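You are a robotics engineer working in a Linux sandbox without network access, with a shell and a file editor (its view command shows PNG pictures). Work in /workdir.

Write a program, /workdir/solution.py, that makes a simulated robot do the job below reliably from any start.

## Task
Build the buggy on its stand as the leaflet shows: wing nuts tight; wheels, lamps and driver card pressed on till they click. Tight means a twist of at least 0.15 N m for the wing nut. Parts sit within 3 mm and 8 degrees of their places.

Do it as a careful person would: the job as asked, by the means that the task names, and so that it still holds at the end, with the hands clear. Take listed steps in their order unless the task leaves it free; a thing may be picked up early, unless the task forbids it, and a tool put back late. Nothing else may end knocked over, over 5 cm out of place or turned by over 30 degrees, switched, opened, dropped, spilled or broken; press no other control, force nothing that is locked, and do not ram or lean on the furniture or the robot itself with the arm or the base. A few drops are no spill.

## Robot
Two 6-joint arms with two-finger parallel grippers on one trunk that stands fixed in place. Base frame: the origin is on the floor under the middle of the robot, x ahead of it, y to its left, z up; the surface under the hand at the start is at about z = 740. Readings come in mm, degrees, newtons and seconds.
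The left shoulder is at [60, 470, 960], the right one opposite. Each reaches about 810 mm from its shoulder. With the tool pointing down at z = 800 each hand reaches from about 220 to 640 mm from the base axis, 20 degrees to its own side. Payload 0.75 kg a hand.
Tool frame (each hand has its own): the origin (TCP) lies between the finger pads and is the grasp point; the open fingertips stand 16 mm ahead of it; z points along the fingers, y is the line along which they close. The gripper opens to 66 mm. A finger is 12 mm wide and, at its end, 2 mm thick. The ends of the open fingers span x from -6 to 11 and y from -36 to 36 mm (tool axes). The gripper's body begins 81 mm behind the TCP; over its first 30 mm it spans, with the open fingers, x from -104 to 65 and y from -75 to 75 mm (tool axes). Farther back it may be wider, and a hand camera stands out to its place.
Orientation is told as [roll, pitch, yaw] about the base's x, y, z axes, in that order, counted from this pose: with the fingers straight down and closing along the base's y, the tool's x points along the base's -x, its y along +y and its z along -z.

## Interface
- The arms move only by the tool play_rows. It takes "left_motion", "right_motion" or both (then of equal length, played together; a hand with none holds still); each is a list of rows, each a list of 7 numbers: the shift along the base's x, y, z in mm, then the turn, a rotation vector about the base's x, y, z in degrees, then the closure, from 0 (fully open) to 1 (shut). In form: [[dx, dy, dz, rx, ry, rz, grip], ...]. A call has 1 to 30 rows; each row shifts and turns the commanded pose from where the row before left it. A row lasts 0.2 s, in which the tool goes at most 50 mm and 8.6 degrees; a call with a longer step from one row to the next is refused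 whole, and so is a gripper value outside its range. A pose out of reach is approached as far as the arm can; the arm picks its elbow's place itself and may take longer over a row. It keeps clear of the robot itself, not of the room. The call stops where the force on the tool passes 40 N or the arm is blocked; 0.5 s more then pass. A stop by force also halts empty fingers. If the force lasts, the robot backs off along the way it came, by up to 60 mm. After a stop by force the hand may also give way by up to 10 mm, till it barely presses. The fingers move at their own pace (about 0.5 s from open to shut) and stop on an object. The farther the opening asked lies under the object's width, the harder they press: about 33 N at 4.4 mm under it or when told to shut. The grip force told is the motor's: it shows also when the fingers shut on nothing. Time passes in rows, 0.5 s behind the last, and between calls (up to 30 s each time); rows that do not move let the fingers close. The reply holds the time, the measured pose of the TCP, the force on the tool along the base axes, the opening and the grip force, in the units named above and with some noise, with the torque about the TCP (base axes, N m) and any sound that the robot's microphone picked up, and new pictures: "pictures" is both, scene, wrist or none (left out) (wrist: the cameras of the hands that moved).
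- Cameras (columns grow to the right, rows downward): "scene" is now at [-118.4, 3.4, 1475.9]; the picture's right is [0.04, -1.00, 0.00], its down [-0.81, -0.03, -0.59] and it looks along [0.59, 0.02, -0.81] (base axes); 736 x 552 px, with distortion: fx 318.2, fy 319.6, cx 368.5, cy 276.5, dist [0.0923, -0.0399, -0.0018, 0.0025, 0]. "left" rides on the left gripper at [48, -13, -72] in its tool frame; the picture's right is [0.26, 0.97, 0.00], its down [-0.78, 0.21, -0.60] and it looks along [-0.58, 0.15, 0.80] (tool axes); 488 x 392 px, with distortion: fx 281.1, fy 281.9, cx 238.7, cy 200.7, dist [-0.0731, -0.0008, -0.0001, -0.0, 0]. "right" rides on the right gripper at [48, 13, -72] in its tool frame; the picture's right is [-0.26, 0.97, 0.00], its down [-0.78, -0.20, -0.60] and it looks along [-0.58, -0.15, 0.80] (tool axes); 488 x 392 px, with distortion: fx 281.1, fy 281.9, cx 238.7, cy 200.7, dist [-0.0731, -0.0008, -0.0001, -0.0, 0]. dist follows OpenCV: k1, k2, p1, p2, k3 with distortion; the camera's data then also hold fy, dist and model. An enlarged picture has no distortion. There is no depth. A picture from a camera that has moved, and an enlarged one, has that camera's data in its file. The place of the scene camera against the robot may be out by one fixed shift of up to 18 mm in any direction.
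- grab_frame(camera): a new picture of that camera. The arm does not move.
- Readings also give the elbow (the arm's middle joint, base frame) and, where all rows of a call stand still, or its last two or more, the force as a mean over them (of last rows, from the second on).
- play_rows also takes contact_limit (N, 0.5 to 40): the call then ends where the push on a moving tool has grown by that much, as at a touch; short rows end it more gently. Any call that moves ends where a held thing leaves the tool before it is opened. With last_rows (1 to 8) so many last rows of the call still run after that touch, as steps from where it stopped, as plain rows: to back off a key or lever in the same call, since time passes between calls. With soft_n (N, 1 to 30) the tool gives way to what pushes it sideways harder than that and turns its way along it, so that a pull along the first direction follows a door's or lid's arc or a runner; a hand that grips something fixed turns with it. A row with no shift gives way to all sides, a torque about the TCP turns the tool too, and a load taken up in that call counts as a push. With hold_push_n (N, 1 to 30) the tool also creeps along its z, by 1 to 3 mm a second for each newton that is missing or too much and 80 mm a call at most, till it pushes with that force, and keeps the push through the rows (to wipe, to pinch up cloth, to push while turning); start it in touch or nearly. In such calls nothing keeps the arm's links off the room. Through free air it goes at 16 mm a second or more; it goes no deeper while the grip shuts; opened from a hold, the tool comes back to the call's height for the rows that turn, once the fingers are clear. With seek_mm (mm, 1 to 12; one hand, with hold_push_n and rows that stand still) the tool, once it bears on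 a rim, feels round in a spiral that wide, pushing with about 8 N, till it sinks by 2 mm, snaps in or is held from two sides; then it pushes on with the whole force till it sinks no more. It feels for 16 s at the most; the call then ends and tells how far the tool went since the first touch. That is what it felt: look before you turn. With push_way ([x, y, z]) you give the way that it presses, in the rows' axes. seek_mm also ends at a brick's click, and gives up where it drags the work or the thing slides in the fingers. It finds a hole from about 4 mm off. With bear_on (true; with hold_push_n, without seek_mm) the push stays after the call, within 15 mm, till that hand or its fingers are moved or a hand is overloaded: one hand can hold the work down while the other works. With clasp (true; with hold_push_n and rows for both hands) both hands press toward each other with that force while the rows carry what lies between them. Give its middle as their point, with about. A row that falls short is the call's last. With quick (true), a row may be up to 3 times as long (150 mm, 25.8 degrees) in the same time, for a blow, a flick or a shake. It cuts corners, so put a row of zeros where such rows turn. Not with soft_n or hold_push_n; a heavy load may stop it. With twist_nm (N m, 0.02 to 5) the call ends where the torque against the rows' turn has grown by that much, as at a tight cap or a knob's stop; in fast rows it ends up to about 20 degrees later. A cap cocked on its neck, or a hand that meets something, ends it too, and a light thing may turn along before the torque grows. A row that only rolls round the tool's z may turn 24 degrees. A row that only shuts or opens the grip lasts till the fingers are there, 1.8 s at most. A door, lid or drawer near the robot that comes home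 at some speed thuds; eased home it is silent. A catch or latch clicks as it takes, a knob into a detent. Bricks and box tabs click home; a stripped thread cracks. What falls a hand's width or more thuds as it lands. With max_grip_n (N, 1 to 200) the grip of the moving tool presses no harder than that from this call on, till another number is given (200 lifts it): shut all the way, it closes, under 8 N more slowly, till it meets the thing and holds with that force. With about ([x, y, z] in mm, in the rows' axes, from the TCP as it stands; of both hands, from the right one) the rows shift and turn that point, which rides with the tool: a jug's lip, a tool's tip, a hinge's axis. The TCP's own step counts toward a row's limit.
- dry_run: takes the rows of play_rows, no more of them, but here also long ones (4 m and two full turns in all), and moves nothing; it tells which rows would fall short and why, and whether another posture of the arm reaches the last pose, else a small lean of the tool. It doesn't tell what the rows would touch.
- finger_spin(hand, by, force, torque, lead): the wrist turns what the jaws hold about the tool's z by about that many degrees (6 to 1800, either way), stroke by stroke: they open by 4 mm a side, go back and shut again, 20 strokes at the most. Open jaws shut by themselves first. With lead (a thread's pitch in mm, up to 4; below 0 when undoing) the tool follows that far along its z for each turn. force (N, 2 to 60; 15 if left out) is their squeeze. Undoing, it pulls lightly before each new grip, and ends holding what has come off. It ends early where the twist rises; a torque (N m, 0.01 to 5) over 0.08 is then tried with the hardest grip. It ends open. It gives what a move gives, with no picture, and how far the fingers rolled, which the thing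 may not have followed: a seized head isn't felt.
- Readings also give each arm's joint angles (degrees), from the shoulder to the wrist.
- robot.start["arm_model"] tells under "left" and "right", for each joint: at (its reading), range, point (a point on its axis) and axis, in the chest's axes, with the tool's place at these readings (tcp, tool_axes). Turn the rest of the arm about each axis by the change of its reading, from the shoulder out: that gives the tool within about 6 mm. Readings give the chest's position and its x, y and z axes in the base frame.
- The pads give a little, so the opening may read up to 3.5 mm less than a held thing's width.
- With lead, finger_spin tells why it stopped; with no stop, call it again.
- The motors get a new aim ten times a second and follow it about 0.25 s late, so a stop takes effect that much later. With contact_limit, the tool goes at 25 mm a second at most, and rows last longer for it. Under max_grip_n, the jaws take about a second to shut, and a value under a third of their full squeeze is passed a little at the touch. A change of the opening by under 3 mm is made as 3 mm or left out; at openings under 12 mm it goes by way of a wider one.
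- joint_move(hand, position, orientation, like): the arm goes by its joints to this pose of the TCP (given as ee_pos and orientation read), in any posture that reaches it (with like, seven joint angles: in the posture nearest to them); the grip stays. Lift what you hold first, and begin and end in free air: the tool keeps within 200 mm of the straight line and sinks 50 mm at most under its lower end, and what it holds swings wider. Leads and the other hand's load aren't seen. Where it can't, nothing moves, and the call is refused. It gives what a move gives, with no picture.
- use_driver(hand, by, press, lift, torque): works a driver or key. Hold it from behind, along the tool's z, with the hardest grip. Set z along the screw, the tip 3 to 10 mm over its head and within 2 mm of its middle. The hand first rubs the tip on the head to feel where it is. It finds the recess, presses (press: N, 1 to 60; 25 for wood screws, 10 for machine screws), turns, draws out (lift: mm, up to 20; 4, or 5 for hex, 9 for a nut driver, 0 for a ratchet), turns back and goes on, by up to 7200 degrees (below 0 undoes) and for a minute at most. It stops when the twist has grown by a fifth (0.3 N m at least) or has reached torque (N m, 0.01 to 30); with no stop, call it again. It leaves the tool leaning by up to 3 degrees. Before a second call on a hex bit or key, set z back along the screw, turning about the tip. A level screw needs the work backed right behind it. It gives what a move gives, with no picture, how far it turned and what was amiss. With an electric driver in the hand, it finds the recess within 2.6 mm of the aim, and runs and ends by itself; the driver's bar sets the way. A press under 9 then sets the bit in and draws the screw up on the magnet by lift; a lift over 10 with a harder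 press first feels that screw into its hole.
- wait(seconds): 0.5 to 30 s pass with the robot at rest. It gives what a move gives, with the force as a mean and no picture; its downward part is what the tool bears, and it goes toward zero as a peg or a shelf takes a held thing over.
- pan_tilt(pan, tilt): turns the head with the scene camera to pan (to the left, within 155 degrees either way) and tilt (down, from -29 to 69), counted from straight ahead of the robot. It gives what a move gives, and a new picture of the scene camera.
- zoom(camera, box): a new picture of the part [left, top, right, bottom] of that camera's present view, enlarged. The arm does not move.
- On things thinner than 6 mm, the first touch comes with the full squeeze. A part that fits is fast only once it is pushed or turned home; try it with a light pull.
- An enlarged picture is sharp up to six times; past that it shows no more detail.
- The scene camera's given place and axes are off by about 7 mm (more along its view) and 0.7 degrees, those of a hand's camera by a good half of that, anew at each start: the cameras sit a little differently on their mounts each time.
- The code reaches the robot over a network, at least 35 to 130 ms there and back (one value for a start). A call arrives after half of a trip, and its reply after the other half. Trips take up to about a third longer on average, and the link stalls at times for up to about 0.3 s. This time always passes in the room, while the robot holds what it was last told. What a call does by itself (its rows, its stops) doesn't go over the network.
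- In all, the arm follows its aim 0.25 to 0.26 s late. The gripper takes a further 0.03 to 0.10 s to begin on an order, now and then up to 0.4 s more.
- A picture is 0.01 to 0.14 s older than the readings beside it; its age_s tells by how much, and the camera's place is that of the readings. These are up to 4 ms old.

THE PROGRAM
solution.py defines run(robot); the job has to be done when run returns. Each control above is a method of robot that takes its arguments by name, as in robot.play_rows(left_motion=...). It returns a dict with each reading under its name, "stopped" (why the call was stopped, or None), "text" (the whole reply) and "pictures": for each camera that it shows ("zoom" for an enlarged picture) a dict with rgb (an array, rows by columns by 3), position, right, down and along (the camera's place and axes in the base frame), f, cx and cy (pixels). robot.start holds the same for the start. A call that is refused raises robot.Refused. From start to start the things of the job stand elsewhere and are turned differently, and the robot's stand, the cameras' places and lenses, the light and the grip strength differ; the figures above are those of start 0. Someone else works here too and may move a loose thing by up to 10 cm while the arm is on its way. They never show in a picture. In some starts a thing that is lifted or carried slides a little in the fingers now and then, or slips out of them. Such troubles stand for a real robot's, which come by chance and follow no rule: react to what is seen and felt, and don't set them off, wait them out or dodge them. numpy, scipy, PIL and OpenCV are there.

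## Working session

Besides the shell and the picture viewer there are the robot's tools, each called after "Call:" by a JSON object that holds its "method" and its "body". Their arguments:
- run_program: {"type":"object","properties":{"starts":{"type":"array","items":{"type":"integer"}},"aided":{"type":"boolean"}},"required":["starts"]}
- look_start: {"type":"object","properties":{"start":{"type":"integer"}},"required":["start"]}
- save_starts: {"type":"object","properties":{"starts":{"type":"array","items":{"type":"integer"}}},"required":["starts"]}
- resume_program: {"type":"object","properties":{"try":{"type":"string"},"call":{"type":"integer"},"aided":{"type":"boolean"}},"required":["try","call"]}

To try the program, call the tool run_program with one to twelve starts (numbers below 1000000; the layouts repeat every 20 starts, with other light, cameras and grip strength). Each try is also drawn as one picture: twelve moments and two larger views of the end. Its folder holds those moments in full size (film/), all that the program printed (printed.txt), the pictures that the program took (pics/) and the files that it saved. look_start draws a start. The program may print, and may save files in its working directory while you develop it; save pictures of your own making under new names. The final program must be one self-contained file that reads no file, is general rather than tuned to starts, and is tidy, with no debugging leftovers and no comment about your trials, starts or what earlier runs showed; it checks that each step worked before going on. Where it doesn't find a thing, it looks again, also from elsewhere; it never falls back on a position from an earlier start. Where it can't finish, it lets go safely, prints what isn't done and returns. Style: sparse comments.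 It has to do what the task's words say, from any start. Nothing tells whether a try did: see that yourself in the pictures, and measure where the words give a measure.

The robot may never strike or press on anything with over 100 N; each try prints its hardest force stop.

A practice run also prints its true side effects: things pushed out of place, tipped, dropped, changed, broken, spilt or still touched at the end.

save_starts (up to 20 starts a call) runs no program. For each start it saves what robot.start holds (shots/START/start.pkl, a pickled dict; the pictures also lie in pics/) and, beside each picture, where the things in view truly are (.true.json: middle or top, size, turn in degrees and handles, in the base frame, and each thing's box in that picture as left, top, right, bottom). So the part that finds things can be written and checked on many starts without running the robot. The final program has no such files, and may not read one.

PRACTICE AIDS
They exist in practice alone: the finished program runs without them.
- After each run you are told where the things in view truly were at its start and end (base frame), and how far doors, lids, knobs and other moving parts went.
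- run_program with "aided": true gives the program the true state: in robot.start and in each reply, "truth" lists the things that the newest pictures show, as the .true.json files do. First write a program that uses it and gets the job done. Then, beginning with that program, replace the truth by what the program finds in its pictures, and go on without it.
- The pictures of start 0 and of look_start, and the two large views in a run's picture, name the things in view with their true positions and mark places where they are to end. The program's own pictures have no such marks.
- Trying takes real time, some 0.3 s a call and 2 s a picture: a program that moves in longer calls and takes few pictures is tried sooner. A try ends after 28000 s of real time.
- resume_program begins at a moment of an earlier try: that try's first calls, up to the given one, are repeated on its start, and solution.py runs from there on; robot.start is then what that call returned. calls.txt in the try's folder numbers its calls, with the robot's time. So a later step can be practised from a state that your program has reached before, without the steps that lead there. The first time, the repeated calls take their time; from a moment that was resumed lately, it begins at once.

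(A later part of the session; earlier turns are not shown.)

```bash
cd /workdir; cat src/40_models.py src/60_plan.py
```

```text
# ---------------------------------------------------------------- the kit
# Lengths are in mm. The world frame is the board's: origin on the middle of the mat, x away from the robot.

BLUE, TAN, DARK, TYRE, RED = (65, 100, 150), (190, 170, 120), (58, 58, 64), (48, 46, 46), (130, 36, 42)
YELLOW, STEEL, WHITE, TEAL = (218, 172, 38), (125, 128, 133), (210, 208, 202), (64, 136, 141)
GREEN, AMBER, GREY, HOLE = (55, 120, 75), (215, 118, 30), (92, 92, 98), (18, 20, 24)
GOLD, PINK, TABLE, GRIPPER = (225, 185, 70), (130, 100, 112), (122, 122, 124), (40, 40, 43)
MAT, TABLE_Z, MAT_HEIGHT = vec(170, 420), -9.0, 749.0
MAST_HOLDER = vec(116.2, -341, 0)
BOTH = (1, -1)


def walls(x, y, hx, hy, wx, wy, h, colour):
    return [box(x - hx, x + hx, y - hy, y - hy + wy, 0, h, colour), box(x - hx, x + hx, y + hy - wy, y + hy, 0, h, colour),
            box(x - hx, x - hx + wx, y - hy + wy, y + hy - wy, 0, h, colour),
            box(x + hx - wx, x + hx, y - hy + wy, y + hy - wy, 0, h, colour)]


def block(x, y, hx, hy, z0, z1, colour, **kw):
    return box(x - hx, x + hx, y - hy, y + hy, z0, z1, colour, **kw)


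def rounded(x0, x1, hy, z0, z1, c, colour):
    def ring(i, z):
        a, b, y, k = x0 + i, x1 - i, hy - i, c - 0.586 * i
        return [(a + k, -y, z), (b - k, -y, z), (b, k - y, z), (b, y - k, z), (b - k, y, z), (a + k, y, z), (a, y - k, z),
                (a, k - y, z)]
    solid = Solid([ring(c, z0), ring(0, z0 + c), ring(0, z1 - c), ring(c, z1)], colour)
    solid.smooth[:] = True
    return solid


def make_board():
    solids = [block(0, 0, *MAT, -0.3, 0, BLUE), block(0, 0, *MAT, TABLE_Z, -0.3, TAN, trust=0.1),
              rod(MAST_HOLDER, 10, 0, 15.7, TAN)]
    for s in BOTH:
        solids += [block(20.3 + s * 109.2, 0, 3.6, 20, 0, 20, TAN), block(20.3, s * 49.3, 20, 2.9, 0, 20, TAN),
                   block(35.6 + s * 3.5, -351.2, 2, 17, 0, 7.7, TAN), block(18.3, 341.3 + s * 25.1, 48.3, 3, 0, 8, TAN)]
        solids += [block(x + s * 16, y, 1.7, 11, 0, 5, TAN, trust=0.2) for x in (-102, -12) for y in (134.2, -134.2)]
    return Shape(solids, [[(x, -400, 0), (x, 400, 0)] for x in range(-160, 161, 20)] +
                 [[(-160, y, 0), (160, y, 0)] for y in range(-400, 401, 20)])


def make_chassis():
    solids = [block(0, 0, 105.2, 46, -4, 0, TAN), rod((91.9, 0), 8, 0, 15, DARK), rod((91.9, 0), 4.4, 15, 15.02, HOLE)]
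    solids += walls(-18.15, 0, 4.8, 18.8, 3.3, 2, 7.7, (250, 248, 240)) + walls(15.1, 0, 11.85, 16.3, 2.5, 2.5, 9.85, DARK)
    for a in BOTH:
        solids += [block(a * 55.5, 0, 5.8, 17.9, 0, 21.5, DARK), rod((a * 55.5, 0), 2.5, 21.5, 39, STEEL, sides=12, trust=0.5),
                   rod((-94.7, a * 30), 2.45, 0, 18.5, (110, 110, 110), sides=12, trust=0.5)]
        for b in BOTH:
            solids += walls(a * 41.85, b * 33.2, 34.95, 12.65, 2.6, 2.6, 5.6, DARK)
            solids.append(rod((a * 55.5, b * 13.55), 2, 21.5, 28, STEEL, sides=12, trust=0.2))
    return Shape(solids)


BOARD, CHASSIS = make_board(), make_chassis()
TABLE_TOP = Shape([box(-220, 500, -700, 680, -40, TABLE_Z, TABLE, trust=0)])
ON_STAND = pose((20.3, 0, 21))


def turns(axis, step, span=360):
    return [rot(axis * a) for a in np.arange(0, span, step)]


class Kind:
    """A type of part.

    rests: the ways it lies on a flat, of which the first `steady` are fit to set it down in.
    pinches: (point, closing axis, width, how far the fingertips pass the point).
    twins: turns that leave it the same.
    keys: the points that have to line up with its seat.
    """

    def __init__(self, name, solids, rests, steady, pinches, twins=(np.eye(3),), axis=None, keys=((0, 0, 0),), shiny=False):
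        self.name, self.steady, self.pinches, self.axis = name, steady, pinches, axis
        self.shape = Shape(solids, shiny=shiny)
        self.twins, self.keys = np.array([pose(R=R) for R in twins]), vec(*keys)
        self.outline = skin(box(*np.c_[self.shape.lo, self.shape.hi].ravel(), DARK), 6)
        self.rests = [pose(-(R @ solids[0].centre) * (1, 1, 0) - Z * (self.shape.points @ R[2]).min(), R) for R in rests]

    def turn(self, A, B):
        """The least angle between two poses of such a part."""
        trace = np.einsum('ij,nji->n', A[:3, :3].T @ B[:3, :3], self.twins[:, :3, :3]).max()
        return math.degrees(math.acos(np.clip((trace - 1) / 2, -1, 1)))


def make_motor():
    t = np.linspace(-1, 1, 5) * math.asin(0.77)
    can = [(10 * s * math.sin(a), 10 * s * math.cos(a)) for s in BOTH for a in t]
    solids = [rounded(-10.9, 26, 9.35, -11.2, 11.2, 1.2, YELLOW), box(42.7, 46.1, -8.3, 8.3, -10.2, 10.2, WHITE, trust=0.4),
              prism(can, 26, 45, (138, 152, 162), 'x', curved=True, trust=0.4),
              prism(can, 45, 50.2, (150, 154, 156), 'x', curved=True, trust=0.4),
              rod((0, 0), 4.5, 50.2, 52.4, (150, 154, 156), 'x', sides=12, trust=0.3),
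              rod((0, 0), 4.2, 9.35, 14.5, (180, 135, 20), 'y', sides=16),
              lathe((0, 0), [(2.7, 14.5), (2.7, 22), (2, 23.2)], (195, 190, 190), 'y', sides=12)]
    pinches = [((x, 0, z), Y, 18.7, 0) for x, h in ((13, 2), (20, 2), (21, 5.5), (-6, 6.5)) for z in (-h, h)]
    pinches += [((35.5, 0, 0), Y, 15.4, 1), ((18, 0, 0), Z, 22.4, 2)]
    return Kind('motor', solids, [np.eye(3), rot(X * 180), rot(X * 90), rot(Y * -90), rot(X * -55), rot(X * -125)], 3, pinches,
                keys=[(-10, 0, 0), (46, 0, 0)])


def make_plank(name, hx, hy, hz, holes, colour):
    solids = [block(0, 0, hx, hy, -hz, hz, colour)] + [rod((0, y), r, -hz - 0.02, hz + 0.02, HOLE, sides=16) for y, r in holes]
    pinches = [((0, y, 0), X, 2 * hx, 1.5) for y in (0, 8, -8, 20, -20, 32, -32)] + [((0, 0, 0), Z, 2 * hz, 1.5)]
    pinches += [((0, y, 0), unit(vec(hx, 0, z)), 2 * math.hypot(hx, hz), 2.5) for y in (0, hy - 7, 7 - hy) for z in (-hz, hz)]
    return Kind(name, solids, [np.eye(3), rot(Y * 90), rot(Y * 34)], 2, pinches,
                [np.eye(3), rot(X * 180), rot(Y * 180), rot(Z * 180)], keys=[(0, y, 0) for y, _ in holes[-2:]])


def make_nut():
    wing = [(5, 1.2), (7, 1.2), (14, 7.2), (14, 15), (10.2, 16), (4.2, 7.2)]
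    solids = [rod((0, 0), 5.8, 0, 7.2, STEEL, sides=16), rod((0, 0), 2.8, -0.02, 7.22, STEEL, sides=16)]
    solids += [prism([(s * x, z) for x, z in wing], -1.2, 1.2, STEEL, 'y') for s in BOTH]
    rests = [np.eye(3), rot(X * 90), rot(X * 113), rot(Y * 130.6)]
    pinches = [((0, 0, 10.5), X, 28, 0.7), ((0, 0, 4.5), Y, 11.2, 0.5)]
    return Kind('wing nut', solids, rests, 2, pinches, turns(Z, 180), shiny=True)


def make_wheel():
    solids = [rod((0, 0), 6.8, -8.9, 8.8, RED, 'y', sides=16), rod((0, 0), 22.4, 5.5, 8.9, RED, 'y', sides=32),
              rod((0, 0), 3.2, -8.92, -8.8, (60, 18, 20), 'y', sides=12, trust=0.5)]
    for k in range(12):
        t = (k + np.linspace(0, 1, 4)) * 30 * RAD
        arc = np.c_[np.cos(t), np.sin(t)]
        solids.append(prism(np.r_[arc * 26.05, arc[[3, 0]] * 22.3], -7.8, 7.8, TYRE, 'y', curved=True))
    return Kind('wheel', solids, [rot(X * -90), np.eye(3), rot(X * 87)], 1, [((0, 0, 0), X, 52, 4)], turns(Y, 15), axis=Y)


def make_lamp():
    solids = [rod((0, 0), 6.9, 0, 8.85, (198, 196, 192)),
              lathe((0, 0), [(6.85, 8.85), (6.5, 12), (5.55, 15), (3.6, 17), (1, 17.8)], AMBER, sides=16)]
    pinches = [((0, 0, 7.5), Y, 14, 1.5), ((0, 0, 8.9), Z, 17.8, 2.5)]
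    return Kind('lamp', solids, [np.eye(3), rot(Y * 90)], 2, pinches, turns(Z, 15), axis=Z)


def make_card():
    solids = [block(0, 0, 0.8, 15, 0, 42.2, GREEN), block(0, 0, 6, 10, 22, 39.9, (66, 66, 72))]
    solids += [block(0, k * 4.08, 0.83, 1.3, 0.9, 9.1, GOLD, trust=0.5) for k in range(-3, 4)]
    pinches = [((0, 0, 31), X, 12, 1.5)] + [((0, 0, z), Y, 30, past) for z in (31, 24) for past in (0.7, 2, 3.6)]
    return Kind('driver card', solids, [rot(Y * 90), rot(Y * 103), rot(X * 90)], 1, pinches, turns(Z, 180),
                keys=[(0, 15, 0), (0, -15, 0)], shiny=True)


def make_battery():
    solids = [rounded(-8.65, 8.65, 13.1, 0, 44.3, 0.65, (30, 36, 48)), block(0, 0, 8.68, 12.4, 30.8, 43.6, (30, 115, 70))]
    solids += [rod((0, s * 6.5), 3.4, 44.3, 47.7, (130, 128, 126), sides=12) for s in BOTH]
    pinches = [((0, 0, z), axis, width, 1) for z in (24, 36) for axis, width in ((X, 17.4), (Y, 26.2))]
    return Kind('battery', solids, [np.eye(3), rot(Y * 90), rot(X * 90)], 3, pinches, turns(Z, 180),
                keys=[(0, 13, 0), (0, -13, 0)], shiny=True)


def make_mast():
    solids = [rod((0, 0), 4, 0, 104.5, (135, 122, 92), sides=16), rod((0, 0), 4.05, 82, 102, PINK, sides=16, trust=0.4),
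              box(4, 30, -0.5, 0.5, 82, 102, PINK)]
    pinches = [((0, 0, z), R @ X, 8, 3) for z in (36, 66) for R in turns(Z, 15, 180)]
    pinches += [((0, 0, z), X, 8, past) for z in (50, 66) for past in (1.5, 0.3, -1)]
    return Kind('flag mast', solids, [rot(X * 90), rot(X * -90), np.eye(3)], 2, pinches)


MOTOR, NUT, WHEEL, LAMP = make_motor(), make_nut(), make_wheel(), make_lamp()
CARD, BATTERY, MAST = make_card(), make_battery(), make_mast()
BAR = make_plank('clamp bar', 8, 42, 3, [(0, 3), (13.55, 2.65), (-13.55, 2.65)], TEAL)
BUMPER = make_plank('bumper', 9, 46, 6, [(30, 3.15), (-30, 3.15)], GREY)


class Seat:
    """Where a part belongs on the chassis: it enters along `way` and goes in by `travel`."""

    def __init__(self, name, kind, at, travel, R=None, way=-Z, click=False, drop=0.0, room=0.5):
        self.name, self.kind, self.T, self.travel, self.way, self.click = name, kind, pose(at, R), travel, way, click
        self.drop, self.room = drop, room
        self.part, self.fast = None, False


def make_seats():
    """The seats in the leaflet's order."""
    ends, sides = {1: 'rear', -1: 'front'}, {1: 'left', -1: 'right'}
    corners = [(a, b, f'{ends[a]} {sides[b]}') for a in BOTH for b in BOTH]
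    seats = [Seat(f'{name} motor', MOTOR, (a * 62.6, b * 33.2, 11.2), 5.6, np.diag([-a, b, -a * b]), room=1.2) for a, b, name in corners]
    seats += [Seat(f'{ends[a]} clamp bar', BAR, (a * 55.5, 0, 25.4), 16.6) for a in BOTH]
    seats += [Seat(f'{ends[a]} wing nut', NUT, (a * 55.5, 0, 28.4), 10.6, drop=6) for a in BOTH]
    seats += [Seat(f'{name} wheel', WHEEL, (a * 62.6, b * 56.8, 11.2), 8.5, np.diag([b, b, 1]), -b * Y, True)
              for a, b, name in corners]
    seats.append(Seat('bumper', BUMPER, (-94.7, 0, 6), 18.5, drop=8))
    seats += [Seat(f'{sides[b]} lamp', LAMP, (-94.7, b * 30, 12), 6.5, click=True) for b in BOTH]
    return seats + [Seat('driver card', CARD, (-18.15, 0, 0), 7.7, click=True), Seat('battery', BATTERY, (15.1, 0, 0), 9.85),
                    Seat('flag mast', MAST, (91.9, 0, 0), 15)]
# ---------------------------------------------------------------- planning

# What stands round the board: the leaflet, the cloth and the wall; and the robot's own trunk, in the base frame.
ROOM = Shape([box(200, 400, -290, 290, TABLE_Z, 320, WHITE), box(130, 400, -650, -450, TABLE_Z, 50, TEAL),
              box(-400, 500, 670, 800, TABLE_Z, 800, WHITE)])
TRUNK = Shape([box(-300, 180, -650, 650, 700, 835, DARK)] + [rod((60, 470 * s), 85, 835, 1000, DARK) for s in BOTH])
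REGRASP = 5.0
# The share of the usual margins that is still asked for once a part is in the hand.
HELD = 0.3


class Grasps:
    """All the ways to pinch a kind of part: tool poses in the part's frame, widths and costs."""
    made = {}

    def __init__(self, kind):
        poses, widths, costs = [], [], []
        for point, axis, width, past in kind.pinches:
            first = unit(np.cross(axis, X if abs(axis[2]) > 0.9 else Z))
            for y in (axis, -axis):
                for R in turns(axis, 7.5):
                    R = np.array([np.cross(y, R @ first), y, R @ first]).T
                    G = pose(point - R @ (TIP - Z * past), R)
                    if clearance(apply(G, hand_points(width + 1)), [(kind.shape, np.eye(4))], HAND_SLACK * 0.3) > 0:
                        aside = norm(point - kind.shape.solids[0].centre) / kind.shape.radius
                        poses.append(G)
                        widths.append(width)
                        end_on = 0 if kind.axis is None else (R[:, 2] @ kind.axis) ** 2 + 4 * (axis @ kind.axis) ** 2
                        flimsy = 1.5 * (3 - past) if kind is MAST else 4.0 * (np.abs(axis).max() < 0.99)
                        if kind is CARD and axis is Y:
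                            flimsy = 1.2 * max(0, 4.5 - past * abs(R[0, 2]) - 5 * abs(R[0, 0])) ** 2
                        costs.append(2 * aside ** 2 + end_on + flimsy)
        self.G, self.width, self.cost = np.array(poses), np.array(widths), np.array(costs)

    @classmethod
    def of(cls, kind):
        if kind not in cls.made:
            cls.made[kind] = cls(kind)
        return cls.made[kind]


def strain(arm, T, spare=1.0):
    """How awkward these tool poses are for an arm: infinite where it cannot take them with so much to spare."""
    q, d = inverse(arm.side, arm.board @ T)
    sight = -(T[..., 2, :3] @ unit(TIP - LENS))
    cost = (np.maximum(d - 545, 0) / 24) ** 2 + (np.maximum(0.8 - sight, 0) / 0.2) ** 2 + 1.5 * (1 + T[..., 2, 2])
    cost += (np.maximum(25 - q[..., 4], 0) / 8) ** 2 + (np.maximum(abs(q[..., 5]) - 110, 0) / 50) ** 2
    return np.where(within(q, d, np.multiply.outer(spare, vec(6, 2.5, 4, 20, 6, 17)), 603 - 6 * spare), cost, np.inf)


def off_ground(T, floor):
    """Whether the fingertips and the palm's corners stay over a flat."""
    corners = np.r_[PALM.points, [(x, y, 16) for x in (-1, 9) for y in (-5, 5)]]
    return (T[..., 2, :3] @ corners.T + T[..., 2, 3:]).min(-1) > floor


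class Stance:
    """A tool pose at a part, with the opening and the way by which the empty fingers come or go."""

    def __init__(self, T, opening, back, room):
        self.T, self.opening, self.back = T, opening, back
        self.cost = 0.35 * (4 - room) ** 1.5 + 2 * max(0, 1.6 - room)
        self.room = room  #dev


def stance(arm, T, width, own, things, way=None, travel=8.0, spare=1.0):
    """The roomiest stance at tool pose T, or None. The part, held, moves `travel` against `way` from there."""
    def room(U, opening, against):
        return clearance(apply(U, hand_points(opening)), against, HAND_SLACK * spare, 4)

    carried = shifted(T, -travel * (-Z if way is None else way))
    least = min(room(T, width + 5, things), 4 if way is None else room(carried, width + 1, things))
    if least < 0.7 * spare or not np.isfinite(strain(arm, carried, spare)):
        return None
    for opening in (min(width + 16, WIDE), min(width + 10, WIDE), width + 5):
        if opening > width + 5 and room(T, opening, things) < least - 0.7:
            continue
        for back in (Z, unit(Z - T[:3, 2]), -T[:3, 2]):
            if all(room(shifted(T, back * d), opening, things * (d > 0) + own) > spare for d in (0, 7, 16, 30)):
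                return Stance(T, opening, back, least)
    return None


class Leg:
    """One carry: the arm takes the part as at `take` and leaves it at the pose `to` as at `leave`."""

    def __init__(self, arm, width, take, leave, to, last, cost):
        self.arm, self.width, self.take, self.leave, self.to, self.last, self.cost = arm, width, take, leave, to, last, cost


def free_spots(kind, things):
    """Poses in which a part can be set down on the mat."""
    spots = [vec(x, y, 0) for x, ys in ((-133, (0, 60, 130, 210, 300)), (-60, (95, 180, 280, 370)), (20, (110, 190, 270)))
             for y in {s * y for y in ys for s in BOTH}]
    found = []
    for rest, R in enumerate(kind.rests[:kind.steady]):
        upright = [S for S in kind.twins if R[2, :3] @ S[:3, :3] @ R[2, :3] > 0.99]
        outline = apply(R, kind.outline)
        outline = outline[outline[:, 2] < outline[:, 2].min() + 12] * (1, 1, 0) + Z * 6
        for at in spots:
            roomy = clearance((at + Z * 6)[None], things, 0, 99) > kind.shape.radius + 12
            for yaw in np.arange(0, 360 / len(upright), 15):
                P = apply(pose(at, about_z(yaw)), outline)
                if (np.abs(P[:, :2]) < MAT - 3).all() and (roomy or clearance(P, things) > 5.9):
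                    found.append(lying(kind, rest, at, yaw))
    return np.array(found).reshape(-1, 4, 4)


class Planner:
    """Finds the easiest way to bring a part from `start` to one of the goals, by regrasps if need be.

    An entry is one grasp by one arm at one place. Node 0 is the start, node 1 the goals, the others are spots on the mat.
    With `held`, a grasp and its width, the part is in the first arm's hand.
    """
    SKEWS = [(0, 0)] + [(tilt, twist) for tilt in (0, 8, -8, 16, -16) for twist in (0, 12, -12, 24, -24) if tilt or twist]

    def __init__(self, kind, arms, things, held=None, shun=lambda arm, T, node: 0, spare=1.0):
        self.kind, self.arms, self.things, self.held, self.shun = kind, arms, things, held, shun
        table = Grasps.of(kind)
        self.G, self.width, self.extra, self.spare = table.G, table.width, table.cost, np.full(len(table.G), spare)
        if held:
            self.G, self.width = np.r_[self.G, [held[0]]], np.r_[self.width, held[1]]
            self.extra, self.spare = np.r_[self.extra, 0], np.r_[self.spare, HELD]
        self.places, self.rows, self.seen = [], [], {}

    def grasps(self, k, skew):
        """A hand may come askew to a light part, which turns as the fingers shut."""
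        tilt, twist = self.SKEWS[skew]
        G = self.G[k] @ motion(vec(0, 0, 0, tilt, 0, twist), TIP)
        G[..., :3, 3] -= G[..., :3, 2] * self.width[k][..., None] / 2 * abs(tilt) * RAD
        return G

    def add(self, poses, nodes, floor, skew=0):
        twins, count = self.kind.twins, len(self.G)
        poses, nodes = np.repeat(poses, len(twins), 0) @ np.tile(twins, (len(poses), 1, 1)), np.repeat(nodes, len(twins))
        levels, group = np.unique(poses[:, 2].round(3), axis=0, return_inverse=True)
        G, (tilt, twist) = self.grasps(np.arange(count), skew), self.SKEWS[skew]
        for j in range(len(levels)):
            i = np.nonzero(group.ravel() == j)[0]
            k = np.nonzero(off_ground(poses[i[0]] @ G, floor))[0]
            for a, arm in enumerate(self.arms):
                cost = strain(arm, poses[i, None] @ G[k], self.spare[k]) + self.extra[k] / 2
                cost += (skew > 0) + (tilt / 8) ** 2 + 0.7 * (twist / 12) ** 2
                cost += np.select([nodes[i, None] > 1, nodes[i, None] > 0], [REGRASP / 2, 1.5 * (1 + G[k, :3, 2] @ poses[i[0], 2, :3])])
                ii, kk = np.nonzero(np.isfinite(cost) & ~(bool(self.held and a) & (k == count - 1)))
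                self.rows.append(np.c_[len(self.places) + i[ii], nodes[i[ii]], a * count + k[kk], cost[ii, kk], ii * 0 + skew])
        self.places.extend(poses)

    def check(self, row):
        place, node, (a, k) = self.places[int(row[0])], int(row[1]), divmod(int(row[2]), len(self.G))
        T = place @ self.grasps(k, int(row[4]))
        key = (a, node, self.spare[k], *T[:3].round(1).ravel())
        if key not in self.seen:
            entry = self.entry if node == 1 else (None, 8)
            self.seen[key] = stance(self.arms[a], T, self.width[k], [(self.kind.shape, place)], self.things, *entry, self.spare[k])
        return self.seen[key]

    def solve(self, best):
        """The first leg of the best chain of entries, unless `best` is better. Stances are checked as they come up."""
        E = np.concatenate(self.rows)
        node, key, cost = E[:, 1].astype(int), E[:, 2].astype(int), E[:, 3].copy()
        checked = (node == 0) & bool(self.held)
        for turn in range(400):
            path, total = cheapest(node, key, cost)
            todo = [i for i in path if not checked[i]]
            if not path or best and total >= best.cost:
                break
            if not todo:
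                a, k = divmod(key[path[0]], len(self.G))
                leg = Leg(self.arms[a], self.width[k], None if self.held else self.check(E[path[0]]), self.check(E[path[1]]),
                          self.places[int(E[path[1], 0])], len(path) == 2, total)
                leg.skew = inv(self.G[k]) @ self.grasps(k, int(E[path[0], 4]))
                leg.info = [(self.arms[key[i] // len(self.G)].name[0], round(cost[i], 1), E[i]) for i in path], self.places, self.G  #dev
                return leg
            near = [0.02 * turn if node[i] < 2 else 1e-6 for i in todo]
            alike = [np.nonzero((node == node[i]) & ~checked & (abs(cost - cost[i]) < 1e-6 + d))[0] for i, d in zip(todo, near)]
            for i in np.unique(np.concatenate(alike)):
                s, checked[i] = self.check(E[i]), True
                cost[i] += np.inf if s is None else s.cost + self.shun(self.arms[key[i] // len(self.G)], s.T, node[i])
        return best

    def plan(self, start, goals, way=-Z, travel=0.0):
        self.entry = way, travel + 3
        self.add(np.array(goals), np.ones(len(goals)), 0)
        if self.held:
            self.rows.append(np.array([[0, 0, len(self.G) - 1, 0, 0]]))
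        else:
            self.add(start[None], np.zeros(1), TABLE_Z)
        best = self.solve(None)
        if best is None or best.cost > REGRASP + 3:
            spots = free_spots(self.kind, self.things)
            self.add(spots, np.arange(len(spots)) + 2, 1.0)
            best = self.solve(best)
        if not self.held and (best is None or best.take.cost + float(strain(best.arm, best.take.T)) > 5):
            for skew in range(1, len(self.SKEWS)):
                self.add(start[None], np.zeros(1), TABLE_Z, skew)
            best = self.solve(best)
        return best


def cheapest(node, key, cost):
    """The cheapest chain of entries from node 0 to node 1; entries with the same key are joined by a carry."""
    value = np.full(max(node.max(initial=0), 1) + 1, np.inf)
    value[1] = 0
    for _ in range(3 if len(value) > 2 else 1):
        onward = np.full(key.max(initial=0) + 1, np.inf)
        landing = np.where(node > 0, cost + value[node], np.inf)
        np.minimum.at(onward, key, landing)
        leaving = cost + onward[key]
        value[:] = np.inf
        np.minimum.at(value, node, leaving)
        value[1] = 0
    path, at = [], 0
    while at != 1 and np.isfinite(value[0]) and len(path) < 6:
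        i = np.where(node == at, leaving, np.inf).argmin()
        j = np.where(key == key[i], landing, np.inf).argmin()
        path, at = path + [i, j], node[j]
    return path, value[0]
```

```bash
cd /workdir; cat src/70_arm.py
```

```text
# ---------------------------------------------------------------- the arms

class Trouble(Exception):
    """A step cannot go on as it was planned."""


class Bearings:
    """A Kalman filter for the board's pose and for what each arm's readings miss."""
    ARM = np.r_[1.2, 1.2, 1.5, 2.5, 2.5, 2.5, 3, 3, 4, 0.7, 0.7, 0.7, 0.5, 1.2, 0.4, 2, 2, 2]
    DRIFT = vec(0.5, 0.5, 0.5, 0.15, 0.15, 0.15)

    def __init__(self, board):
        self.start, self.x = board, np.zeros(54)
        self.P = np.diag(np.r_[10, 10, 6, 0.5, 0.5, 1, self.ARM, self.DRIFT, self.ARM, self.DRIFT] ** 2)

    def own(self, side):
        return np.arange(24) + (6 if side > 0 else 30)

    def board(self, x=None):
        return motion((self.x if x is None else x)[:6], self.start[:3, 3]) @ self.start

    def tool(self, side, q, x=None):
        """The true tool pose on the board at these joint readings."""
        e = (self.x if x is None else x)[self.own(side)]
        upper, fore = math.sin((q[1] + CROOK) * RAD), math.sin((q[1] + q[2]) * RAD)
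        sag = np.r_[0, e[12] * (upper + 0.6 * fore - 1), e[13] * (fore - 0.9), e[14] * forward(side, q)[1][2, 3:5] / RAD / HAND, 0]
        T = shifted(forward(side, q + e[:6] + sag)[0], e[15:18]) @ pose(e[6:9], rot(e[9:12]))
        return inv(self.board(x)) @ motion(e[18:], T[:3, 3]) @ T

    def drift(self, side, way):
        """Forgets the local part of an arm's error as its joints travel."""
        i, keep = self.own(side)[18:], math.exp(-way / 30)
        self.x[i] *= keep
        self.P[i] *= keep
        self.P[:, i] *= keep
        self.P[i, i] += (1 - keep ** 2) * self.DRIFT ** 2

    def jolt(self, shift):
        self.P[[0, 1, 5], [0, 1, 5]] += vec(shift, shift, shift / 5) ** 2

    def shift(self, board):
        self.x[:6] = between(self.start, board)
        self.jolt(3)

    def doubt(self, side, q, about):
        """How the tool's pose about a point depends on the state, and its covariance."""
        T, H = self.tool(side, q), np.zeros((6, 54))
        for i in np.r_[:6, self.own(side)]:
            H[:, i] = between(T, self.tool(side, q, self.x + 0.01 * np.eye(54)[i]), about) / 0.01
        return H, H @ self.P @ H.T

    def learn(self, H, before, change, after):
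        gain = self.P @ H.T @ np.linalg.inv(before)
        self.x += gain @ change
        self.P += gain @ (after - before) @ gain.T


class Play:
    """Each joint rests anywhere within its band round its aim less its lead; both are learnt as the arm moves."""
    SCATTER = vec(0.06, 0.14, 0.12, 0.05, 0.06, 0.1)

    def __init__(self, side):
        self.side, self.x = side, vec(0, 0, 0, 0, 0, 0, 0.31, 0.76, 0.45, 0.1, 0.1, 0.3)
        self.P = np.diag(vec(0.08, 0.25, 0.15, 0.08, 0.1, 0.1, 0.06, 0.15, 0.1, 0.04, 0.04, 0.08) ** 2)

    @property
    def band(self):
        return np.maximum(self.x[6:], (0.27, 0.4, 0.25, 0.05, 0.05, 0.1))

    def lead(self, q):
        upper, fore = math.sin((q[1] + CROOK) * RAD), math.sin((q[1] + q[2]) * RAD)
        return self.x[:6] - vec(0, 0.83 * upper + 0.5 * fore, 0.52 * fore, 0, 0, 0)

    def rest(self, q, aim):
        middle = aim - self.lead(q)
        return np.clip(q, middle - self.band, middle + self.band)

    def aims(self, q, aim, path):
        """The aims that lead the joints from q through a path."""
        found = []
        for goal in path:
            share = np.clip((goal - q) / self.SCATTER, -1, 1)
            band = np.clip(np.sign(share) * (aim - q - self.lead(q)), self.band, self.band + 0.35)
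            aim = goal + (aim - q) * (1 - abs(share)) + self.lead(goal) * abs(share) + band * share
            q = self.rest(q, aim)
            found.append(aim)
        return found

    def learn(self, before, aims, after):
        q, way, gone, edge = before, np.zeros(6), np.zeros(6), aims[-1].copy()
        for aim in aims:
            step = self.rest(q, aim) - q
            moved = abs(step) > 1e-6
            gone = np.where(step * way < 0, 0, gone) + abs(step)
            q, way, edge = q + step, np.where(moved, np.sign(step), way), np.where(moved, aim, edge)
        self.P[:6, :6] += np.diag(self.SCATTER ** 2) * min(1.5, 0.03 + 0.04 * norm((after - before)[:5]))
        i = np.nonzero(gone > 2 * self.SCATTER)[0]
        H = np.c_[np.eye(6), np.diag(way)][i]
        # The arm's own solution for a pose is a little off in its turn.
        S = 0.18 * np.linalg.pinv(forward(self.side, after)[1], 1e-3)[i, 3:]
        C = np.linalg.inv(H @ self.P @ H.T + S @ S.T + np.diag(self.SCATTER[i] ** 2))
        miss = (edge - after - self.lead(after) - way * self.band)[i]
        gain = self.P @ H.T @ C / max(1, miss @ C @ miss / 20)
        self.x += gain @ miss
        self.P -= gain @ H @ self.P


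def line(A, B, pace, turn=6.0):
    """Poses from A to B, in steps of no more than `pace` mm and `turn` degrees."""
    d = between(A, B)
    n = int(max(norm(d[:3]) / pace, norm(d[3:]) / turn)) + 1
    return [motion(d * (k + 1) / n, A[:3, 3]) @ A for k in range(n)]


class Arm:
    """One arm with its gripper and camera. Tool poses are true poses on the board unless they are readings or aims."""

    def __init__(self, cell, name, side):
        self.cell, self.name, self.side, self.play = cell, name, side, Play(side)
        self.aim = self.q = self.mount = self.part = self.grasp = self.taken = self.braced = None
        self.closure, self.width, self.synced, self.parked = 0.0, 0.0, False, False

    def hear(self, reply):
        angles = Rotation.from_euler('xyz', reply[self.name + '_orientation'], degrees=True)
        self.read = pose(reply[self.name + '_ee_pos'], angles.as_matrix() @ DOWN)
        q = inverse(self.side, self.read)[0]
        if self.q is not None and self.cell.bearings:
            self.cell.bearings.drift(self.side, norm((q - self.q) * (1, 1, 1, 1, 1, 0.3)))
        self.q, self.opening = q, reply[self.name + '_grip_width']
        self.force, self.moment = vec(*reply[self.name + '_contact_force']), vec(*reply[self.name + '_moment'])

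    @property
    def board(self):
        return self.cell.bearings.board()

    @property
    def tool(self):
        return self.cell.bearings.tool(self.side, self.q)

    @property
    def load(self):
        """The pose of the part in the hand."""
        return self.tool @ inv(self.grasp)

    def joints(self, T):
        """The joint readings at which the tool is at T."""
        read = self.board @ T
        for _ in range(3):
            q = inverse(self.side, read)[0]
            read = forward(self.side, q)[0] @ inv(self.cell.bearings.tool(self.side, q)) @ T
        return inverse(self.side, read)[0]

    def body(self, T=None):
        """The hand, and what it holds, as things."""
        T = self.tool if T is None else T
        held = [(self.part.kind.shape, T @ inv(self.grasp))] if self.part else []
        return finger_things(T, max(self.opening, self.width if self.part else 0)) + held

    def send(self, aims, free=True, turn=8.4, **options):
        """Plays rows through these aims. Returns the reason for a stop, if there was one."""
        poses = [self.aim]
        for T in aims:
            poses += line(poses[-1], T, 48, turn)
        for k in range(0, len(poses) - 1, 30):
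            piece, before = poses[k:k + 31], self.q
            rows = [[*map(float, between(A, B)), self.closure] for A, B in zip(piece, piece[1:])]
            reply = self.cell.call('play_rows', pictures='none', **{self.name + '_motion': rows}, **options)
            self.aim, self.parked = piece[-1], False
            dev.move(self, before, piece, free, options)  #dev
            if reply['stopped']:
                for arm in self.cell.arms:
                    arm.sync()
            if self.part and self.opening < self.width - 5.5:
                part, self.part = self.part, None
                part.T = settle(part.kind, self.load, self.cell.things(part))[0]
                raise Trouble(f'the {part.kind.name} slipped out of the fingers')
            if reply['stopped']:
                return reply['stopped']
            if free:
                self.play.learn(before, list(inverse(self.side, np.array(piece[1:]))[0]), self.q)
        return None

    def follow(self, path, aim=None, **options):
        aims = self.play.aims(self.q, inverse(self.side, self.aim)[0] if aim is None else aim, path)
        return self.send([forward(self.side, np.clip(q, *LIMITS.T - vec(2, -2)[:, None]))[0] for q in aims], **options)

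    def sync(self):
        """Gives the arm a known aim, near where it stands."""
        if not self.synced:
            self.aim = forward(self.side, self.q + self.play.lead(self.q))[0]
            angles = Rotation.from_matrix(self.aim[:3, :3] @ DOWN).as_euler('xyz', degrees=True)
            place = dict(position=self.aim[:3, 3].tolist(), orientation=angles.tolist())
            self.synced = not self.cell.call('joint_move', hand=self.name, **place)['stopped']

    def glide(self, *goals, pace=12.0, **options):
        """Goes straight through these poses."""
        poses = [self.tool]
        for T in goals:
            poses += line(poses[-1], T, pace)
        return self.follow([self.joints(T) for T in poses[1:]], **options)

    def steps(self, corners):
        path = []
        for a, b in zip(corners, corners[1:]):
            d = forward(self.side, (a + b) / 2)[1] @ (b - a)
            n = math.ceil(max(norm(d[:3]) / 40, norm(d[3:]) / 7.2, 1e-6))
            path += [a + (b - a) * (k + 1) / n for k in range(n)]
        return path

    def route(self, goal, things):
        """Joint readings from here to a goal, as high over the things as need be."""
        points = hand_points(max(self.opening, WIDE * (1 - self.closure)))[::2]
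        if self.part:
            points = np.r_[points, apply(inv(self.grasp), self.part.kind.outline)]

        def room(q):
            return clearance(apply(self.cell.bearings.tool(self.side, q), points), things, 0, 22)

        best, first, last = None, room(self.q), room(goal)
        for lift in (0, 4, 8, 13, 19, 26):
            up = vec(0, -lift, 0, 0, lift, 0)
            path = self.steps([self.q, np.clip(self.q + up, *LIMITS.T), np.clip(goal + up, *LIMITS.T), goal])
            gone = np.cumsum([norm((forward(self.side, b)[1] @ (b - a)) * (1, 1, 1, 2, 2, 2)) for a, b in zip([self.q] + path, path)])
            want = np.minimum(21, np.minimum(first - 1 + 0.2 * gone, last - 1 + 0.2 * (gone[-1] - gone)))
            short = max(w - room(q) for w, q in zip(want, path))
            if best is None or short < best[0] - 1:
                best = short, path
            if short <= 0:
                break
        return best[1]

    def travel(self, T):
        """Goes to a pose in free air, clear of everything on the way."""
        other = self.cell.other(self)
        if not other.parked and not other.part and other.braced is None:
            other.park()
        self.go(self.joints(T))

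    def go(self, goal):
        self.sync()
        other = self.cell.other(self)
        if self.cell.bearings:
            path = self.route(goal, self.cell.obstacles() + other.body() + [(PALM, other.tool)])
        else:
            path = self.steps([self.q, goal])
        before = ([self.q] + path)[-2]
        stopped = self.follow(path[:-1] + [before + (goal - before) * k for k in (0.6, 0.9, 1)])
        if stopped:
            raise Trouble(f'the {self.name} arm was stopped: {stopped}')

    def park(self):
        self.go(inverse(self.side, pose((330, 490 * self.side, 1030), DOWN))[0])
        self.parked = True

    def slant(self, at, way, side=1):
        """A way to come to a point, near `way`, on which none of the three big joints stands still or turns back."""
        out = unit((at - apply(inv(self.board), vec(60, 470 * self.side, 960))) * (1, 1, 0))
        axes = np.array([-Z, out, side * np.cross(Z, out)])
        shares = axes @ way
        slant = np.where(abs(shares) < 0.4, 0.4, shares) @ axes
        return slant / (slant @ way)

    def onward(self, shift, slant):
        """The nearest to a shift that the arm can make with no big joint turning back from its way along the slant."""
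        B = self.tool[:3, :3] @ self.read[:3, :3].T @ np.linalg.inv(np.linalg.inv(forward(self.side, self.q)[1])[:3, :3])
        B = B * np.sign(np.linalg.solve(B, slant))
        return B @ nnls(B, shift)[0]

    def creep(self, *shifts, **options):
        """Shifts the aim without turning it, which the arm follows best."""
        R = self.read[:3, :3] @ self.tool[:3, :3].T
        return self.send([shifted(self.aim, R @ d) for d in shifts], **options)

    def roll(self, degrees, pace=22, **options):
        count = int(abs(degrees) / pace) + 1
        return self.send([self.aim @ pose(R=about_z(degrees * (k + 1) / count)) for k in range(count)], False, 24, **options)

    def spin(self, degrees, point, **options):
        """Rolls the hand by the wrist's joints alone, with the middle of the fingertips kept over a point."""
        path, q, count = [], self.q, int(abs(degrees) / 7.7) + 1
        for _ in range(count):
            q = q - vec(0, 0, 0, 0, 0, self.side * degrees / count)
            for _ in range(2):
                J = self.board[:3, :2].T @ forward(self.side, q)[1][:3, 3:5]
                q[3:5] += np.linalg.solve(J, (point - apply(self.cell.bearings.tool(self.side, q), TIP))[:2])
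            path.append(q)
        # Aims in the middle of their bands keep the big joints still.
        return self.follow(path, self.q + self.play.lead(self.q), free=False, **options)

    def push(self, force, at):
        """Winds the soft joints up so that the hand, which touches something, pushes with that force at a point."""
        if self.braced is None:
            self.braced = inverse(self.side, self.aim)[0]
        R = self.read[:3, :3] @ self.tool[:3, :3].T
        force, lever = R @ force, R @ (at - self.tool[:3, 3])
        J = forward(self.side, self.q)[1]
        torques = (J[:3].T @ force / RAD + J[3:].T @ np.cross(lever, force)) / 1000
        return self.send([forward(self.side, self.braced + np.clip(torques / STIFFNESS, -6, 6))[0]], free=False)

    def relax(self):
        if self.braced is not None:
            aim, self.braced = forward(self.side, self.braced)[0], None
            self.send([aim], free=False)

    def rise(self, height=70.0):
        """Lifts the hand straight up out of the things."""
        self.relax()
        short = height - apply(self.tool, TIP)[2]
        if short > 0:
            self.glide(shifted(self.tool, Z * short), pace=8)

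    def settle(self, T, back, tolerance=1.1):
        """Brings the fingertips, which have come in against `back`, to their place at T. Returns how far off they are."""
        for tries in range(7):
            off = apply(T, TIP) - apply(self.tool, TIP)
            if norm(off) < tolerance * (1 if tries < 4 else 1.6) or tries == 6:
                return norm(off)
            if norm(np.cross(off, back)) < 0.7 * tolerance and off @ back < 0:
                self.creep(-back * norm(off))
            else:
                self.glide(T)

    def grip(self, opening):
        self.closure = float(np.clip(1 - opening / WIDE, 0, 1))
        parked = self.parked
        self.send([self.aim], free=False)
        self.parked = parked

    def picture(self):
        pic = self.cell.call('zoom', camera=self.name, box=[0, 0, *self.frame])['pictures']['zoom']
        return View(pic, self.tool @ self.mount)

    def calibrate(self, pic):
        """Finds where the camera sits on the hand, from the fingers in its picture."""
        self.frame = pic['rgb'].shape[1::-1]
        self.mount = inv(self.read) @ camera_pose(pic)
        view, fingers = View(pic, self.mount), finger_things(np.eye(4), self.opening)
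        fit = track([view], fingers, [], self.mount[:3, 3], spread(4, 0.6))
        dev.note('mount', self.name, between(np.eye(4), fit.M, self.mount[:3, 3]), fit.quality)  #dev
        if fit.quality > 0.5:
            self.mount = inv(fit.M) @ self.mount

    def look(self):
        """Takes a picture, and learns from the board in it where the hand is."""
        cell, bearings = self.cell, self.cell.bearings
        bearings.drift(self.side, 1.5)
        calm, rng = bearings.P.copy(), np.random.default_rng(0)
        for trial, jolt in enumerate((0, 0, 0, 0, 3, 3, 8, 8, 0, 0, 8)):
            if trial < 2:
                # The first picture may be older than the arm's last move.
                view, best = self.picture(), None
            about, bearings.P = view.T[:3, 3].copy(), calm.copy()
            bearings.jolt(jolt)
            H, doubt = bearings.doubt(self.side, self.q, about)
            fit = track([view], cell.fixed(), cell.things()[2:] + self.body(), about, np.linalg.cholesky(doubt),
                        z=rng.normal(size=6) * (trial > 1))
            if best is None or fit.quality > best[0].quality + 0.05:
                best = fit, H, doubt, bearings.P
            if fit.quality > 0.45 or fit.points < 40:
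                break
        fit, H, doubt, P = best
        dev.note('look', self.name, -between(np.eye(4), fit.M, about), np.sqrt(np.diag(doubt)), fit.quality, fit.points, trial)  #dev
        view.sure = fit.quality > 0.33 and fit.points >= 40
        bearings.P = P if view.sure else calm
        if view.sure:
            bearings.learn(H, doubt, between(view.T, inv(fit.M) @ view.T), fit.cov)
            view.T = self.tool @ self.mount
        return view
```

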